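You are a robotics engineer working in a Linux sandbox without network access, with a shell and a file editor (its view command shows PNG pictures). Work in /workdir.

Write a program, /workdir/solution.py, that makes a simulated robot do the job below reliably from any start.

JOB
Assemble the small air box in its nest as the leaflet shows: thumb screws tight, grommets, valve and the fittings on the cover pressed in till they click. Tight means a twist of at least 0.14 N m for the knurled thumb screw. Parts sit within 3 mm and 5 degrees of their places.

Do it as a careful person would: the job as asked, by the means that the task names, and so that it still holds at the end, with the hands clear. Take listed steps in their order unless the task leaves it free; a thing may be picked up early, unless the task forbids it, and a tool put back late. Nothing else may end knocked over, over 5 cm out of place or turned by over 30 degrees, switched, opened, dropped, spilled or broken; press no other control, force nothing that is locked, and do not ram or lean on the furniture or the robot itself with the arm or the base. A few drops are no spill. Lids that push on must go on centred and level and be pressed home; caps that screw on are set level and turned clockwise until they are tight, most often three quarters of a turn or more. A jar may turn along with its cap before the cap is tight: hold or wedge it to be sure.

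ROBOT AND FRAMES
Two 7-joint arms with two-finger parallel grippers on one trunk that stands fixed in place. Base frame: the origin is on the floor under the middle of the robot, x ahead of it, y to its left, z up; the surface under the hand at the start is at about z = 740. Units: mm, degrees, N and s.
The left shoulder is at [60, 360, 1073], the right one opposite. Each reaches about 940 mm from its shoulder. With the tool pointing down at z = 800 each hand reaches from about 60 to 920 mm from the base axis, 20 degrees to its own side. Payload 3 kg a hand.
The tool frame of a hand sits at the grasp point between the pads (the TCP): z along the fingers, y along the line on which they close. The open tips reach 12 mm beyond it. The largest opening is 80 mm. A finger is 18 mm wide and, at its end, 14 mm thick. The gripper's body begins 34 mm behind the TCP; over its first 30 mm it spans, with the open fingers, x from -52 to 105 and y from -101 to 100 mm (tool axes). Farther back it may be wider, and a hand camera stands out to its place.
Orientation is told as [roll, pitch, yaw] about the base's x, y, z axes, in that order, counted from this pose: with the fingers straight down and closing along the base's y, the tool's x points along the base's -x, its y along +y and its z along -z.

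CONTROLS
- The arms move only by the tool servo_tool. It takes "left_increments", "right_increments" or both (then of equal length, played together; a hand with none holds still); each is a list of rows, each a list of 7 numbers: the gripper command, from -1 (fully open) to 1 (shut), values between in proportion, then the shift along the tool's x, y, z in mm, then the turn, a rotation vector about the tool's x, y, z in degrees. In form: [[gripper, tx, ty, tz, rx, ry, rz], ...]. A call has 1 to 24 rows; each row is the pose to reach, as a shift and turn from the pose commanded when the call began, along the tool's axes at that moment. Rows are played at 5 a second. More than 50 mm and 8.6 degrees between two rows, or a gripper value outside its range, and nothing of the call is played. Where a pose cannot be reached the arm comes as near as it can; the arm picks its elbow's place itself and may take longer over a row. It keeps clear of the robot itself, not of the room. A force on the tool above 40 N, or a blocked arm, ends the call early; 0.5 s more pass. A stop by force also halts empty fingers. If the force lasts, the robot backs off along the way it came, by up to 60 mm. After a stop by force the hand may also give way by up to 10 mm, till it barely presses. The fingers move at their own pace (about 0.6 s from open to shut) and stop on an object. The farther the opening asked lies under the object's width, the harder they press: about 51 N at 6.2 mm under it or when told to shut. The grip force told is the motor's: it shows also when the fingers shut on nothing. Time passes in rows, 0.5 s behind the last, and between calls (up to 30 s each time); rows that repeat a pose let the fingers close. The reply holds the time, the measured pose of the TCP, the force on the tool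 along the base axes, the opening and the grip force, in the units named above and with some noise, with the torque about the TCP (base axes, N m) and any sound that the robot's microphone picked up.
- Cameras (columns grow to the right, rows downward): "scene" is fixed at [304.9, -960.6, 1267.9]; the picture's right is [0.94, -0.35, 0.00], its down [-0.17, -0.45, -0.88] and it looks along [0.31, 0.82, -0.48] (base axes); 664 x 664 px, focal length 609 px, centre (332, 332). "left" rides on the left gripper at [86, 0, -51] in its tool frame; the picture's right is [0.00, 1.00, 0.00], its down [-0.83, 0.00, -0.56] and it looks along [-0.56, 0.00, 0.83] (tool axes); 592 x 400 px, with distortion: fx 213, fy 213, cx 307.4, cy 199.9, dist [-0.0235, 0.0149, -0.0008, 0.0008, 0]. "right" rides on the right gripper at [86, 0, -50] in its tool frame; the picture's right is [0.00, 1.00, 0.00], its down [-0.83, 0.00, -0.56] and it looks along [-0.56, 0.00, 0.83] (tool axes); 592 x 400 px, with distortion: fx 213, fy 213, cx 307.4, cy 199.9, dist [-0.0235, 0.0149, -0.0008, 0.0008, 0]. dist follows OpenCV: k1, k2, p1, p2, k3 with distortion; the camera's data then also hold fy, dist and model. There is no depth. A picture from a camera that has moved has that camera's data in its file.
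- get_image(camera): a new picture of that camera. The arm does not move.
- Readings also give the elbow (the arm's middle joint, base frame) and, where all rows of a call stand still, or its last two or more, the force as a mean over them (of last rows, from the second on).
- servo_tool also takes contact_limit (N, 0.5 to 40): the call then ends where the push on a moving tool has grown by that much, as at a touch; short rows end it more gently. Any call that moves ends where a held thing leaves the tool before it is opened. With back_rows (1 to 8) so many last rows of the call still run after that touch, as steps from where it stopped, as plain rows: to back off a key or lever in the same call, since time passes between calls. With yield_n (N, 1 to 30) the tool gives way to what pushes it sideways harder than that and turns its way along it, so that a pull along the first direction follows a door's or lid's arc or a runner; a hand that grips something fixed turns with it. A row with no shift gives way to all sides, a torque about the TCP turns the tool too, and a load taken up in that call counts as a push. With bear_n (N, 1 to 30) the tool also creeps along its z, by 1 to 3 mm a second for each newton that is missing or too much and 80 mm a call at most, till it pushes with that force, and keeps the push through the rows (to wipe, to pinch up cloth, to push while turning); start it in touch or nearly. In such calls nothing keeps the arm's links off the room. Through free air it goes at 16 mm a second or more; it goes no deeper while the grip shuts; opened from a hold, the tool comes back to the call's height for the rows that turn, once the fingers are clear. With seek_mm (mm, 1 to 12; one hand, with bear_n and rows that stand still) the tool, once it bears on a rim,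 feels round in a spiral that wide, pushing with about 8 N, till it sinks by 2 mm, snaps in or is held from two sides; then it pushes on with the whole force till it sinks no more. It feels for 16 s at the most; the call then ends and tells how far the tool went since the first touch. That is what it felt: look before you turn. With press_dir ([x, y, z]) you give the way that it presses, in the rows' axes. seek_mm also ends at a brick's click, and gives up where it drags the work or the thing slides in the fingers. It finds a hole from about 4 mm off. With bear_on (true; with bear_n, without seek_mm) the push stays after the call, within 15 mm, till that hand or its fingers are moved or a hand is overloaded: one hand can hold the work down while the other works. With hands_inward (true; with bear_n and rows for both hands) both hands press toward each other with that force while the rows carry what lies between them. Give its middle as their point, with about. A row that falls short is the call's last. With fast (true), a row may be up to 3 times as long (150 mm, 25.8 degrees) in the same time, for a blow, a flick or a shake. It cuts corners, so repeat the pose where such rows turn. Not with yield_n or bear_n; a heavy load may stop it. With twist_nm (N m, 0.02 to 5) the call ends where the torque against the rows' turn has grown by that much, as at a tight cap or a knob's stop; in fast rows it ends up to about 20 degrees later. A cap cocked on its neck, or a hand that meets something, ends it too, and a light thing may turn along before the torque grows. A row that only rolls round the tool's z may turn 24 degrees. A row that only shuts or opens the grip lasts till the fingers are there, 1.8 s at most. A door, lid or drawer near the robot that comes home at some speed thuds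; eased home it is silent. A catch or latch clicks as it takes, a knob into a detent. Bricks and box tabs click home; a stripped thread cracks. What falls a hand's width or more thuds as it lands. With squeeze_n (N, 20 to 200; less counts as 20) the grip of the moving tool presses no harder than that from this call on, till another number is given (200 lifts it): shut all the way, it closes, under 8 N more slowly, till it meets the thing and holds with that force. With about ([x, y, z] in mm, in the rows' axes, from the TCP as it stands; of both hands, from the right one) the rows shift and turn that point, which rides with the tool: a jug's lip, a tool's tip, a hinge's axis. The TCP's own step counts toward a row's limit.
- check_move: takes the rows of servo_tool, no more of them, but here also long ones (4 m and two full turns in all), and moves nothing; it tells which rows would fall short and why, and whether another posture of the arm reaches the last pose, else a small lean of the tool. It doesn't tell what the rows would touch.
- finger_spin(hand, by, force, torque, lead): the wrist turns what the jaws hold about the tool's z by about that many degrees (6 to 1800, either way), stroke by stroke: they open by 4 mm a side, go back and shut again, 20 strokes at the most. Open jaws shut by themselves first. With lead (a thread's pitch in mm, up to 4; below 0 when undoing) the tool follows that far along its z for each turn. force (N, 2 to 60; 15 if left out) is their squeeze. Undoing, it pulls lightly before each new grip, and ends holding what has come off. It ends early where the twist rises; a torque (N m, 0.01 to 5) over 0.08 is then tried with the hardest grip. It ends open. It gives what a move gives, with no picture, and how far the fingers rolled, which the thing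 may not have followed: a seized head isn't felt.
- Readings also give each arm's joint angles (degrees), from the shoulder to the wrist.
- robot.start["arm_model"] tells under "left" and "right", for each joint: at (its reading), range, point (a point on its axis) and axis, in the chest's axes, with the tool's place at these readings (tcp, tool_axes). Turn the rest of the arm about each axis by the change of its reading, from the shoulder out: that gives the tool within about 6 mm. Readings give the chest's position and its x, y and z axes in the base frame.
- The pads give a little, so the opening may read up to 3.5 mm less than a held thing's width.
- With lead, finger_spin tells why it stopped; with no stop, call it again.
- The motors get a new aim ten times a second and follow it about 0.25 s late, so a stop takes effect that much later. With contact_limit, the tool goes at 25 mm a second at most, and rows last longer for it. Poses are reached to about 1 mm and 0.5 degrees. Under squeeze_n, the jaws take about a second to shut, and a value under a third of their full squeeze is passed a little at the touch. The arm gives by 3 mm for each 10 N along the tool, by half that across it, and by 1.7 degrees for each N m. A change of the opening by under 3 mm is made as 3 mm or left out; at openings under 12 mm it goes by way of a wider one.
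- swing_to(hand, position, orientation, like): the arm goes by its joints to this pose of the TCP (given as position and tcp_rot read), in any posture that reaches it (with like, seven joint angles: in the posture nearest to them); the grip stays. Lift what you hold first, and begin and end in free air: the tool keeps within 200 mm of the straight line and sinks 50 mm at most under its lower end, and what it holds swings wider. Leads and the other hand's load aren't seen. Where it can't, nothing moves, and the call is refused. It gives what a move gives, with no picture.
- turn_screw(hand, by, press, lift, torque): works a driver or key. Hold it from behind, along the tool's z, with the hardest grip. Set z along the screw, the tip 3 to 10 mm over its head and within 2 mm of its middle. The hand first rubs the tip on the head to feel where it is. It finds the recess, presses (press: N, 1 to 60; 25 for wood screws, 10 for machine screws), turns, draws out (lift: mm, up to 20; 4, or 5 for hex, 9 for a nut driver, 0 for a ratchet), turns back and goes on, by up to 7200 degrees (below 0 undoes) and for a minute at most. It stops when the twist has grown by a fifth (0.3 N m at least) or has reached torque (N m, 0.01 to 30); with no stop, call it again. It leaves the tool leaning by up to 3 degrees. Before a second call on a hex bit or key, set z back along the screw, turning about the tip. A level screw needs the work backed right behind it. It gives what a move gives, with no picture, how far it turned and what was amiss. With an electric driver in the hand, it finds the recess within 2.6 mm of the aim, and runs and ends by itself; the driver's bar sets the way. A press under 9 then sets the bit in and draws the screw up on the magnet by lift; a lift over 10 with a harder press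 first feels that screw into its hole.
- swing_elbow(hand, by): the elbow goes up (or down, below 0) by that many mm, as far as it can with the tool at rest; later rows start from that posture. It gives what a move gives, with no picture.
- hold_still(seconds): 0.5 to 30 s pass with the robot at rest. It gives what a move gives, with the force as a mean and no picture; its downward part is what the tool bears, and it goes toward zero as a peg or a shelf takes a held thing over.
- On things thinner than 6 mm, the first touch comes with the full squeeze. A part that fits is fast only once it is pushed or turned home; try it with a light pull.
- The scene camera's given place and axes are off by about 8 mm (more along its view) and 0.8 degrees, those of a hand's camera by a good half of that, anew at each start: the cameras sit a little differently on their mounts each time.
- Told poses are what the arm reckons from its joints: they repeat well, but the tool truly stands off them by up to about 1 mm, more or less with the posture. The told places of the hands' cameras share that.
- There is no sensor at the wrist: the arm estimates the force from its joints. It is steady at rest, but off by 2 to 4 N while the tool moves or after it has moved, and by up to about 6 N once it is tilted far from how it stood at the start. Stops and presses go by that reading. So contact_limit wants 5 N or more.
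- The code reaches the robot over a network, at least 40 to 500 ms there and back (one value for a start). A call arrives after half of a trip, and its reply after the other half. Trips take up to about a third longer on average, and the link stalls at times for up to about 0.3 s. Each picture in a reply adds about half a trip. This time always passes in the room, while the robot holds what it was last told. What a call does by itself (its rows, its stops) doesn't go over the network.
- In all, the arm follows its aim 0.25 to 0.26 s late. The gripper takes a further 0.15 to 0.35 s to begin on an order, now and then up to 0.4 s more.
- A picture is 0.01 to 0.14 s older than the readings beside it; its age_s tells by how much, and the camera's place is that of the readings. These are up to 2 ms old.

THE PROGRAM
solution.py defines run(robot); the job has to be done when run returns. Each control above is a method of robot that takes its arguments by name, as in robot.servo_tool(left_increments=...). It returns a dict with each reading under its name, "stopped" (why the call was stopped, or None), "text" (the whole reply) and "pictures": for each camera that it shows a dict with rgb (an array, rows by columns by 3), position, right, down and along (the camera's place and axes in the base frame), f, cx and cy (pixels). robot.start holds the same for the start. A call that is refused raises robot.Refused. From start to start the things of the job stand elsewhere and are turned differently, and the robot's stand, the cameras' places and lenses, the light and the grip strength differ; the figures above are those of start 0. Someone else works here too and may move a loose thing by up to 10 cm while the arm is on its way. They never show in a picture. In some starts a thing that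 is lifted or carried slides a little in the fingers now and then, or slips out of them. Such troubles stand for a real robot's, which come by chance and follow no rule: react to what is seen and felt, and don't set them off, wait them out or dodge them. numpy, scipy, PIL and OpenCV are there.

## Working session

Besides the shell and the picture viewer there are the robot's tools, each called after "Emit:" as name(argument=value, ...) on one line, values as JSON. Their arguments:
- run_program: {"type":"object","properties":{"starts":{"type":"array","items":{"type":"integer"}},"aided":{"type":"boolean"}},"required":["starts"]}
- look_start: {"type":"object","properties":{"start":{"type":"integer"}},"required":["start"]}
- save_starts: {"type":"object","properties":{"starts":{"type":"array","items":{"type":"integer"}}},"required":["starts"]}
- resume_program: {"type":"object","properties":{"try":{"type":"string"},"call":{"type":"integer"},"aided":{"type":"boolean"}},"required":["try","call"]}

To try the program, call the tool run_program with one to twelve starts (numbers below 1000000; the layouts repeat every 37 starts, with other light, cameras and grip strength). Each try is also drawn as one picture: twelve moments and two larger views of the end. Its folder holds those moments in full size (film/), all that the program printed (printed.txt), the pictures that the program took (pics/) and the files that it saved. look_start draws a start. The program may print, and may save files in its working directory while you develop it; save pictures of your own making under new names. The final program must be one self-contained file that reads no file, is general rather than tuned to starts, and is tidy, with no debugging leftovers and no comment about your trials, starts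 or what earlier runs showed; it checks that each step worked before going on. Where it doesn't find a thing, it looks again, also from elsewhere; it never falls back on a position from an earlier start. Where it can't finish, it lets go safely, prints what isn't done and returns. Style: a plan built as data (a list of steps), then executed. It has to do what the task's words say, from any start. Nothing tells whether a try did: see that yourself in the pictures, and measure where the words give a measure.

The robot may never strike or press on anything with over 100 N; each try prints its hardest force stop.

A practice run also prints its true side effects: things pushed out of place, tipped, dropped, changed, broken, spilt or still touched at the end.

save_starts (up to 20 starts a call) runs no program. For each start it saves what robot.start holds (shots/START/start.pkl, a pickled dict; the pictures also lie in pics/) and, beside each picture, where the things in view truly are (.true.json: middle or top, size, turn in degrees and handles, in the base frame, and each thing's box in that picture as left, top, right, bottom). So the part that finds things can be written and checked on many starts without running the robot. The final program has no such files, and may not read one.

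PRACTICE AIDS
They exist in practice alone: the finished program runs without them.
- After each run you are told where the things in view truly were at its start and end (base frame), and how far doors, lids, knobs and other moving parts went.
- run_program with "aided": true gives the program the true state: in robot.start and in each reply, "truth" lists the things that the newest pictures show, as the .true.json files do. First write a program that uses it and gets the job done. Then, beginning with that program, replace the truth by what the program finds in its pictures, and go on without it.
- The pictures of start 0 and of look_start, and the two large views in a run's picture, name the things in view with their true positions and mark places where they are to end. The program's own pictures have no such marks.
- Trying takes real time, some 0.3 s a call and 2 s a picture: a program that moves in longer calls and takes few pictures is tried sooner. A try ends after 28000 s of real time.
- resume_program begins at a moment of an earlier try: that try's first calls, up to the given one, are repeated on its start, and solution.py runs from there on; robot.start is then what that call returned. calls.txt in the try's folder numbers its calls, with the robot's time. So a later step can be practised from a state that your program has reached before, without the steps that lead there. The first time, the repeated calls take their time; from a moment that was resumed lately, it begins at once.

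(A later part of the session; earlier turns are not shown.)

```bash
cd /workdir && cat src/10_geom.py src/20_shape.py
```

```text
import itertools
from dataclasses import dataclass, field

import cv2
import numpy as np
from scipy import ndimage
from scipy.spatial.transform import Rotation

cv2.setNumThreads(1)

# ------------------------------------------------------------------ geometry

X, Y, Z = np.eye(3)
DOWN = np.diag([-1.0, 1.0, -1.0])       # the tool's axes at roll = pitch = yaw = 0
TABLE = 740.0


def unit(v):
    return v / np.maximum(np.linalg.norm(v, axis=-1, keepdims=True), 1e-9)


def turn(axis, degrees):
    return Rotation.from_rotvec(np.multiply.outer(np.radians(degrees), axis)).as_matrix()


def rotvec(R):
    return Rotation.from_matrix(R).as_rotvec(degrees=True)


def angle(a, b):
    return np.degrees(np.arccos(np.clip(np.sum(unit(a) * unit(b), -1), -1, 1)))


def swing(a, b):
    """The least rotation that takes direction a to direction b."""
    axis = np.cross(a, b)
    if np.linalg.norm(axis) < 1e-6:
        axis = np.cross(a, X if abs(a[0]) < 0.9 else Y)
    return turn(unit(axis), angle(a, b))


def frame(p=(0, 0, 0), R=np.eye(3)):
    T = np.zeros(np.broadcast_shapes(np.shape(p)[:-1], np.shape(R)[:-2]) + (4, 4))
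    T[..., :3, :3], T[..., :3, 3], T[..., 3, 3] = R, p, 1
    return T


def flat(x, y, z, yaw=0.0):
    return frame((x, y, z), turn(Z, yaw))


def inverse(T):
    R = np.swapaxes(T[..., :3, :3], -1, -2)
    return frame(-(R @ T[..., :3, 3:])[..., 0], R)


def place(T, points):
    return np.asarray(points, float) @ T[:3, :3].T + T[:3, 3]


def shifted(T, by):
    return frame(T[..., :3, 3] + by, T[..., :3, :3])


def twisted(T, R, about):
    """T turned by R about a point."""
    return frame(about + R @ (T[:3, 3] - about), R @ T[:3, :3])


def heading(T):
    return np.degrees(np.arctan2(T[1, 0], T[0, 0]))


def tilt(T):
    return angle(T[..., :3, 2], Z)


def gap(A, B):
    """Distance and angle between two frames."""
    return np.linalg.norm(A[:3, 3] - B[:3, 3]), np.linalg.norm(rotvec(A[:3, :3].T @ B[:3, :3]))


# -------------------------------------------------------------------- shapes

class Piece:
    """A convex body between two polygons. It hides and blocks if solid, and shows edges if drawn."""

    def __init__(self, low, high, at=(0, 0), T=np.eye(4), solid=True, drawn=True, hole=False, colour=None):
        self.low, self.high = place(T, low + (*at, 0)), place(T, high + (*at, 0))
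        self.solid, self.drawn, self.hole, self.colour = solid and not hole, drawn, hole, colour
        self.up = T[:3, 2]
        self.sides = unit(np.cross(np.roll(self.low, -1, 0) - self.low, self.high - self.low))
        self.normals = np.vstack([self.sides, self.up, -self.up])
        self.offsets = np.sum(self.normals * np.vstack([self.low, self.high[0], self.low[0]]), 1)

    def depth(self, points):
        return np.min(self.offsets - points @ self.normals.T, axis=1)

    def edges(self, step):
        """Rows of point, tangent, the two faces' normals and the length that each stands for."""
        up = np.broadcast_to(self.up, self.low.shape)
        sets = [(self.high, np.roll(self.high, -1, 0), up, up if self.hole else self.sides)]
        if not self.hole:
            sets += [(self.low, np.roll(self.low, -1, 0), -up, self.sides),
                     (self.low, self.high, np.roll(self.sides, 1, 0), self.sides)]
        a, b, n1, n2 = map(np.vstack, zip(*sets))
        length = np.linalg.norm(b - a, axis=1)
        count = np.maximum(1, (length / step + 0.43).astype(int))
        i = np.repeat(np.arange(len(a)), count)
        t = np.concatenate([(np.arange(n) + 0.5) / n for n in count])[:, None]
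        return np.c_[a[i] + (b - a)[i] * t, unit(b - a)[i], n1[i], n2[i], (length / count)[i]]

    def surface(self, step):
        """Rows of point and normal, spread over the faces."""
        def spread(a, b, count):
            return a + (b - a) * np.linspace(0, 1, count)[:, None, None]

        def count(a, b):
            return int(np.linalg.norm(a - b, axis=-1).max() / step) + 2

        rows = []
        for i, normal in enumerate(self.sides):
            a, b = np.array([self.low[i], self.high[i]]), np.array([self.low[i - len(self.low) + 1],
                                                                     self.high[i - len(self.low) + 1]])
            rims = spread(a, b, count(a, b))[:-1]
            rows.append((spread(rims[:, 0], rims[:, 1], count(*a)), normal))
        rims = np.vstack([wall[[0, -1]].transpose(1, 0, 2) for wall, _ in rows])
        for rim, normal in ((rims[:, 0], -self.up), (rims[:, 1], self.up)):
            rows.append((spread(rim, rim.mean(0), count(rim, rim.mean(0))), normal))
        rows = np.vstack([np.c_[p.reshape(-1, 3), np.tile(n, (p.size // 3, 1))] for p, n in rows])
        cells = np.c_[np.round(rows[:, :3] / (0.8 * step)), np.round(rows[:, 3:] @ self.up)]
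        return rows[np.sort(np.unique(cells, axis=0, return_index=True)[1])]


def rod(z0, z1, d0, d1=None, sides=24, **options):
    """A cylinder or cone, by its heights and diameters."""
    a = (np.arange(sides) + 0.5) * 2 * np.pi / sides
    ring = np.c_[np.cos(a), np.sin(a), 0 * a] / (1 + np.cos(np.pi / sides))
    return Piece(ring * d0 + z0 * Z, ring * (d1 or d0) + z1 * Z, **options)


def slab(z0, z1, lx, ly, corner=0.0, taper=0.0, **options):
    """A block, by its heights and sides; its corners may be round and its top smaller."""
    def outline(less, z):
        points = []
        for k, sign in enumerate(((1, 1), (-1, 1), (-1, -1), (1, -1))):
            for a in np.radians(90 * k + np.linspace(0, 90, 5 if corner else 1)):
                middle = np.multiply(sign, (lx / 2 - corner - less, ly / 2 - corner - less))
                points.append((middle[0] + corner * np.cos(a), middle[1] + corner * np.sin(a), z))
        return np.array(points)
    return Piece(outline(0, z0), outline(taper, z1), **options)


def bore(z, d, **options):
    return rod(z - 1, z, d, hole=True, **options)


def window(z, lx, ly, corner=0.0, **options):
    return slab(z - 1, z, lx, ly, corner, hole=True, **options)


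def lathe(*steps):
    """Rods stacked along z; each step is (height of its top, diameter[, top diameter])."""
    return [rod(z0, *step) for z0, step in zip([0] + [s[0] for s in steps], steps)]


ALONG_X = frame(R=turn(Y, 90))          # lays a piece's z along x; its "at" is then (-z, y)


class Shape:
    """A rigid thing: samples of its edges and its surface, and the planes that bound it."""

    def __init__(self, pieces, step=2.0):
        self.solids = [p for p in pieces if p.solid]
        self.normals = np.vstack([p.normals for p in self.solids])
        self.offsets = np.concatenate([p.offsets for p in self.solids])
        self.firsts = np.cumsum([0] + [len(p.offsets) for p in self.solids[:-1]])
        drawn = [(p, p.edges(step)) for p in pieces if p.drawn]
        rows = np.vstack([e for _, e in drawn])
        holes = np.concatenate([[p.hole] * len(e) for p, e in drawn])
        keep = self.depth(rows[:, :3] + 0.2 * unit(rows[:, 6:9] + rows[:, 9:12])) < 0
        for a, b in ((6, 9), (9, 6)):       # where pieces join flush there is no edge
            keep &= holes | (self.depth(rows[:, :3] + 0.4 * rows[:, a:a + 3] - 0.1 * rows[:, b:b + 3]) < 0) \
                | (np.sum(rows[:, 6:9] * rows[:, 9:12], 1) > 0.8)
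        self.points, self.tangents, self.face1, self.face2, self.lengths = np.split(rows[keep], [3, 6, 9, 12], 1)
        self.lengths = self.lengths[:, 0]
        self.sharp = holes[keep] | (np.sum(self.face1 * self.face2, 1) < 0.8)
        faces = [(p, p.surface(max(step, 2.5))) for p in self.solids]
        rows = np.vstack([s for _, s in faces])
        outer = self.depth(rows[:, :3] + 0.3 * rows[:, 3:]) < 0
        self.skin, self.skin_normals = rows[outer, :3], rows[outer, 3:]
        self.skin_colours = np.array([p.colour or "" for p, s in faces for _ in s])[outer]
        self.middle = (self.skin.min(0) + self.skin.max(0)) / 2
        self.radius = np.linalg.norm(self.skin - self.middle, axis=1).max()

    def depth(self, points):
        """How far points lie inside the shape (below 0: outside)."""
        return np.max([p.depth(points) for p in self.solids], axis=0)

    def hides(self, points, eye, slack=0.3):
        """Which points the shape hides from the eye (both in the shape's frame)."""
        if not len(points):
            return np.zeros(0, bool)
        normals, room = self.normals.astype("f4"), (self.offsets - slack - self.normals @ eye).astype("f4")
        closing = (points - eye).astype("f4") @ normals.T
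        t = room / np.where(np.abs(closing) < 1e-6, np.float32(1e-6), closing)
        enter = np.maximum.reduceat(np.where(closing <= -1e-6, t, np.float32(0)), self.firsts, axis=1)
        leave = np.minimum.reduceat(np.where(closing > -1e-6, t, np.float32(1)), self.firsts, axis=1)
        return np.any(enter < leave, axis=1)

    def outline(self, eye):
        """The edge samples that the eye sees, and which of them are on the silhouette."""
        sight = eye - self.points
        front1, front2 = np.sum(self.face1 * sight, 1) > 0, np.sum(self.face2 * sight, 1) > 0
        i = np.flatnonzero((front1 != front2) | (self.sharp & front1))
        i = i[~self.hides(self.points[i], eye)]
        return i, (front1 != front2)[i]
```

```bash
cd /workdir && cat src/25_parts.py src/30_view.py
```

```text
# --------------------------------------------------------------------- parts
# A part's z points up once it is fitted, and its origin is the middle of its underside.

SIGNS = (1, -1)
LUGS = [(70 * a, 77.1 * b) for a in SIGNS for b in SIGNS]
EARS = [(-118, -34), (118, -34), (118, 34)]
VALVE_BOSS, BUNG_BOSS, ELBOW_BOSS, SENSOR_BOSS, TUBE = (-55.9, -22.1), (-47.3, 27.6), (-57.6, -23.3), (-12.1, -18.1), (46, 0)


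def walls(z0, z1, lx, ly, thick):
    """Four unseen walls inside a rectangle."""
    return [slab(z0, z1, lx - 6, thick, at=(0, s * (ly - thick) / 2), drawn=False) for s in SIGNS] \
        + [slab(z0, z1, thick, ly - 6, at=(s * (lx - thick) / 2, 0), drawn=False) for s in SIGNS]


def housing():
    pieces = [slab(0, 7.7, 282, 150.2, 7, colour="steel"), slab(7.7, 9.5, 178, 118, drawn=False),
              slab(59, 62, 195.7, 135.7, 11.8, solid=False), window(62, 174.5, 114.5, 7),
              rod(9.5, 19.3, 19.3, at=VALVE_BOSS), bore(19.3, 10.9, at=VALVE_BOSS),
              rod(-121, -88, 34, T=ALONG_X, at=(-33, 24)), *walls(9.5, 59, 180, 120, 3), *walls(59, 62, 195.7, 135.7, 10.6)]
    for at in LUGS:
        pieces += [rod(45, 62.2, 17.5, at=at, sides=16), bore(62.2, 4.4, at=at, sides=16)]
    for x, y in EARS:
        pieces += [rod(21, 24.8, 29.8, at=(x, y)), bore(24.8, 15.5, at=(x, y)),
                   slab(21, 24.8, 28, 25, at=(np.sign(x) * 104, y), drawn=False),
                   slab(24.8, 36, 13, 25, at=(np.sign(x) * 96.5, y), drawn=False)]
    for x, s in itertools.product((-74, -21.2, -14.8, 30, 74), SIGNS):
        pieces.append(slab(9.5, 33.3, 2.7, 7, at=(x, s * 53.8)))
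    return pieces


def cover():
    pieces = [slab(0, 7, 195.6, 135.6, 11.7), slab(7, 22.7, 180, 120, 11, taper=5), rod(22.7, 57.6, 44, at=TUBE),
              bore(57.6, 41.2, at=TUBE), slab(22.7, 31.7, 18.3, 24.1, 2, at=SENSOR_BOSS),
              window(31.7, 9.4, 13.5, at=SENSOR_BOSS)]
    for at in LUGS:
        pieces += [rod(0, 10, 17.2, at=at, sides=16), bore(10, 6.1, at=at, sides=16)]
    for at in (BUNG_BOSS, ELBOW_BOSS):
        pieces += [rod(22.7, 31.5, 19, 16, at=at, sides=16), bore(31.5, 11.6, at=at, sides=16)]
    return pieces


def grid():
    pieces = [slab(0, 8.6, 171.1, 111.1, 6.7, solid=False), window(8.6, 164.1, 104.1, 3), slab(0, 9, 164, 10.7),
              *walls(0, 8.6, 171.1, 111.1, 3.5)]
    for s in SIGNS:
        pieces += [slab(0, 8, 2.5, 104, at=(s * 27.9, 0)), slab(0, 6, 1.8, 104, at=(s * 57.6, 0))]
        pieces += [slab(0, 6, 54, 1.8, at=(s * 55, t * 27.8)) for t in SIGNS]
    return pieces


def long_tray():
    return [slab(0, 20, 289.7, 95.9, 6, colour="tray")] + [bore(20, d, at=at, sides=16) for at, d in TRAY_HOLES]


TRAY_HOLES = [((48 * k - 120, y), d) for y, row in ((-23, (15, 15, 15, 8.7, 8.7, 8.7)), (23, (11, 6.1, 6.1, 6.1, 6.1, 12.9)))
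              for k, d in enumerate(row)]

SHAPES = {
    "housing": Shape(housing(), 3),
    "long tray": Shape(long_tray(), 3),
    "short tray": Shape([slab(0, 13, 249.8, 95.7, 6, colour="tray"), window(13, 114.3, 3.6, at=(-58.2, -27.9))], 3),
    "cover": Shape(cover(), 3),
    "grid": Shape(grid(), 3),
    "filter": Shape([slab(0, 19.9, 167.2, 106.2, 4), slab(19.9, 22.7, 185.8, 125.7, 7.8), window(22.7, 161.8, 103.8, 3),
                     slab(22.7, 36, 50.9, 10.5)], 3),
    "baffle": Shape([slab(0, 21.4, 2.5, 111.5), slab(13.6, 22, 11.5, 39.2)]),
    "grommet": Shape(lathe((10.1, 13), (18, 21.6)) + [bore(18, 9.1)]),
    "bush": Shape(lathe((17.1, 7.2), (25, 13.4)) + [bore(25, 5.4)]),
    "valve": Shape(lathe((8, 9.2), (18, 15.5)) + [bore(18, 8.5)]),
    "screw": Shape(lathe((16.2, 4.9), (32.6, 11), (43, 21.3))),
    "bung": Shape(lathe((8, 10.5), (10, 19), (21, 15.7))),
    "straightener": Shape(lathe((13.5, 39.2), (26, 11.9))),
    "cap": Shape(lathe((1.5, 55.1), (12, 51.1), (26.2, 41.3))),
    "elbow": Shape(lathe((8, 10.8), (10, 18.7), (27.5, 15.7), (30.5, 15.7, 10.7))
                   + [rod(0, 25.8, 10.6, T=ALONG_X, at=(-21.9, 0))]),
    "sensor": Shape([slab(0, 11.1, 12.6, 8.6), slab(11.1, 24.1, 26, 18.1), slab(14.5, 23.1, 14.1, 14.1, at=(20, 0))]),
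}

# ------------------------------------------------------------------ pictures

def hand_boxes(opening):
    """The hand as boxes (low corner, high corner) in the tool frame."""
    boxes = [((-32, -101, -100), (32, 101, -34)), ((66, -16, -74), (105, 16, -40))]
    for side in (1, -1):
        for x, inner, outer, z0, z1 in ((9, 0, 14, -6, 12), (10, 4, 20, -16, -6), (10.5, 8, 27, -34, -16)):
            y0, y1 = sorted((side * (opening / 2 + inner), side * (opening / 2 + outer)))
            boxes.append(((-x, y0, z0), (x, y1, z1)))
    return np.array(boxes, float)


def sample(image, uv, how=cv2.INTER_LINEAR):
    """The image's values at pixel positions (0 outside it)."""
    at = np.asarray(uv, "f4").reshape(-1, 2)
    padded = np.pad(at, ((0, -len(at) % 256 or 256), (0, 0))).reshape(-1, 256, 2)
    values = cv2.remap(image, padded, None, how).reshape(-1, *image.shape[2:])
    return values[:len(at)].reshape(uv.shape[:-1] + image.shape[2:])


class View:
    """A picture with its camera. The mount holds the correction to the camera's told place."""

    def __init__(self, picture, mount, tool=None, opening=80.0):
        self.rgb, self.mount, self.tool, self.opening = picture["rgb"], mount, tool, opening
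        u, _, vt = np.linalg.svd(np.array([picture[k] for k in ("right", "down", "along")], float).T)
        self.told = frame(picture["position"], u @ vt)
        self.f = np.array([picture["f"], picture.get("fy", picture["f"])], float)
        self.centre = np.array([picture["cx"], picture["cy"]], float)
        self.dist = np.array(picture.get("dist", [0] * 5), float)
        self._edges = self._free = self._colours = None

    @property
    def pose(self):
        return self.told @ self.mount

    @property
    def eye(self):
        return self.pose[:3, 3]

    def project(self, points):
        pose = self.pose
        q = (points - pose[:3, 3]) @ pose[:3, :3]
        z = np.maximum(q[..., 2], 1e-3)
        x, y = np.clip(q[..., 0] / z, -2.5, 2.5), np.clip(q[..., 1] / z, -2.5, 2.5)
        k1, k2, p1, p2, k3 = self.dist
        r2 = x * x + y * y
        radial = 1 + r2 * (k1 + r2 * (k2 + r2 * k3))
        return np.stack([x * radial + 2 * p1 * x * y + p2 * (r2 + 2 * x * x),
                         y * radial + p1 * (r2 + 2 * y * y) + 2 * p2 * x * y], -1) * self.f + self.centre

    def rays(self, uv):
        xy = cv2.undistortPoints(((np.reshape(uv, (-1, 1, 2)) - self.centre) / self.f), np.eye(3), self.dist)
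        return unit(np.c_[xy[:, 0], np.ones(len(xy))]) @ self.pose[:3, :3].T

    @property
    def free(self):
        """Where the picture is not covered by the camera's own hand."""
        if self._free is None:
            self._free = np.zeros(self.rgb.shape[:2], "u1")
            self._free[3:-3, 3:-3] = 1
            if self.tool is not None:
                covered = np.zeros_like(self._free)
                covered[352:] = 1
                for box in hand_boxes(self.opening)[2:]:
                    corners = place(self.tool, list(itertools.product(*box.T)))
                    cv2.fillConvexPoly(covered, cv2.convexHull(np.round(self.project(corners)).astype("i4")), 1)
                self._free[cv2.dilate(covered, np.ones((7, 7), "u1")) > 0] = 0
        return self._free

    def shows(self, points):
        return sample(self.free, self.project(points), cv2.INTER_NEAREST) > 0

    @property
    def edges(self):
        """Each pixel's relative contrast, as a vector at twice its gradient's angle."""
        if self._edges is None:
            image = cv2.GaussianBlur(self.rgb.astype("f4"), (0, 0), 0.6)
            gx, gy = (cv2.Scharr(image, -1, *d, scale=1 / 32) for d in ((1, 0), (0, 1)))
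            doubled = np.dstack([(gx * gx - gy * gy).mean(2), (2 * gx * gy).mean(2)])
            level = cv2.blur(image.mean(2), (5, 5)) + 60
            self._edges = doubled / (np.sqrt(np.hypot(doubled[..., 0], doubled[..., 1]) + 1e-6) * level)[..., None]
        return self._edges

    def forget(self):
        self._edges = self._colours = None


FAINT = 0.02        # the relative contrast at which an edge counts half


@dataclass(eq=False)
class Thing:
    kind: str
    shape: Shape
    pose: np.ndarray
    score: float = 0.0

    @property
    def middle(self):
        return place(self.pose, self.shape.middle)

    @property
    def skin(self):
        return place(self.pose, self.shape.skin)

    def at(self, pose):
        return Thing(self.kind, self.shape, pose, self.score)

    def hides(self, points, eye):
        back = inverse(self.pose)
        sight, middle = unit(points - eye), self.middle - eye
        near = np.flatnonzero((np.linalg.norm(np.cross(sight, middle), axis=1) < self.shape.radius)
                              & (np.linalg.norm(points - eye, axis=1) > np.linalg.norm(middle) - self.shape.radius))
        hidden = np.zeros(len(points), bool)
        hidden[near] = self.shape.hides(place(back, points[near]), place(back, eye))
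        return hidden


def seen_edges(thing, view, others=()):
    """The thing's edge samples that a view should show, and the weight of each."""
    i, silhouette = thing.shape.outline(place(inverse(thing.pose), view.eye))
    points = place(thing.pose, thing.shape.points[i])
    keep = view.shows(points)
    for other in others:
        keep[keep] = ~other.hides(points[keep], view.eye)
    return i[keep], (thing.shape.lengths[i] * np.where(silhouette, 1.0, 0.6))[keep]


def edge_pixels(thing, view, i):
    """Edge samples as points, pixels, normals in the picture and pixels per mm along those normals."""
    points = place(thing.pose, thing.shape.points[i])
    uv = view.project(points)
    slopes = np.stack([view.project(points + 0.1 * axis) - uv for axis in (X, Y, Z)], -1) * 10
    along = unit(np.einsum("nij,nj->ni", slopes, thing.shape.tangents[i] @ thing.pose[:3, :3].T))
    normals = np.c_[-along[:, 1], along[:, 0]]
    return points, uv, normals, np.einsum("ni,nij->nj", normals, slopes)


def doubled(normals):
    return np.stack([normals[..., 0] ** 2 - normals[..., 1] ** 2, 2 * normals[..., 0] * normals[..., 1]], -1)


def match_edges(thing, view, i, reach):
    """Looks for each edge sample across its line: its point, pixels per mm, offset in pixels and strength."""
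    points, uv, normals, slopes = edge_pixels(thing, view, i)
    steps = np.arange(-np.ceil(reach) - 1, np.ceil(reach) + 2)
    contrast = np.sum(sample(view.edges, uv[:, None] + normals[:, None] * steps[:, None])
                      * doubled(normals)[:, None], -1).clip(0)
    before, here, after = contrast[:, :-2], contrast[:, 1:-1], contrast[:, 2:]
    strength = np.where((here >= before) & (here > after), here ** 2 / (here ** 2 + FAINT ** 2), 0)
    offsets = steps[1:-1] + 0.5 * (after - before) / np.maximum(2 * here - before - after, 1e-6)
    best = np.argmax(strength * (0.3 + here) / (1 + (offsets / (0.6 * reach)) ** 2), axis=1)
    rows = np.arange(len(i))
    return points, slopes, offsets[rows, best].clip(-reach - 1, reach + 1), strength[rows, best]


def robust_solve(J, offsets, weights, scale, prior, wish=0.0):
    """Least squares with outliers weighed down; prior is each unknown's stiffness toward its wish."""
    x = np.zeros(J.shape[1])
    for _ in range(3):
        w = weights / (1 + ((offsets - J @ x) / scale) ** 2) ** 2
        x = np.linalg.solve(J.T @ (J * w[:, None]) + np.diag(prior), J.T @ (w * offsets) + prior * wish)
    return x


def motion_rows(points, slopes, about):
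    """Pixels per mm of shift and per degree of turn about a point."""
    return np.c_[slopes, np.radians(np.cross(points - about, slopes))]


def nudged(T, x, about):
    return shifted(twisted(T, turn(unit(x[3:]), np.linalg.norm(x[3:])), about), x[:3])


ANY_WAY = np.array([1, 1, 1, 0.1, 0.1, 0.1]) * 0.3      # stiffness against shifts and turns in a fit
LEVEL = np.array([0.3, 0.3, 0.3, 1e9, 1e9, 0.03])
RESTING = np.array([0.3, 0.3, 1e9, 1e9, 1e9, 0.03])


def fit(thing, views, others=(), reaches=(6, 4, 3, 2, 1.5), stiff=ANY_WAY):
    """The thing moved onto the edges in the views. Its score is the share of its edges that are there."""
    thing = thing.at(thing.pose)
    others = [o for o in others if o is not thing]
    seen = looked_from = None
    for reach in reaches:
        if seen is None or gap(looked_from, thing.pose)[0] > 3 or gap(looked_from, thing.pose)[1] > 4:
            seen, looked_from = [(v, *seen_edges(thing, v, others)) for v in views], thing.pose
            seen = [s for s in seen if len(s[1]) > 5]
        if not seen:
            thing.score = 0.0
            return thing
        points, slopes, offsets, strength = map(np.concatenate,
                                                zip(*(match_edges(thing, v, i, reach) for v, i, _ in seen)))
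        weights = np.concatenate([w for _, _, w in seen])
        J = motion_rows(points, slopes, thing.middle)
        x = robust_solve(J, offsets, weights * strength, max(0.7 * reach, 1.0), stiff)
        thing.pose = nudged(thing.pose, x, thing.middle)
    thing.score = np.sum(weights * strength * np.exp(-0.5 * ((offsets - J @ x) / 0.8) ** 2)) / (weights.sum() + 15)
    return thing


def calibrate(things, views, reaches=(8, 6, 4, 3, 2, 2, 1.5)):
    """Fits level things and the mounts of the views' cameras together."""
    mounts = list({id(v.mount): v.mount for v in views}.values())
    prior = np.concatenate([LEVEL] * len(things) + [[0.5] * 3 + [20.0] * 3] * len(mounts))
    for reach in reaches:
        rows = []
        for k, thing in enumerate(things):
            for view in views:
                i, weights = seen_edges(thing, view, [t for t in things if t is not thing])
                if len(i) < 20:
                    continue
                points, slopes, offsets, strength = match_edges(thing, view, i, reach)
                J = np.zeros((len(i), len(prior)))
                J[:, 6 * k:6 * k + 6] = motion_rows(points, slopes, thing.middle)
                m = 6 * (len(things) + [id(a) for a in mounts].index(id(view.mount)))
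                J[:, m:m + 6] = -motion_rows(place(inverse(view.pose), points), slopes @ view.pose[:3, :3], 0)
                rows.append((J, offsets, weights * strength))
        x = robust_solve(*map(np.concatenate, zip(*rows)), max(0.7 * reach, 1.0), prior).reshape(-1, 6)
        for thing, step in zip(things, x):
            thing.pose = nudged(thing.pose, step, thing.middle)
        for mount, step in zip(mounts, x[len(things):]):
            mount[:] = mount @ nudged(np.eye(4), step, np.zeros(3))
    for view in views:
        view._free = None
```

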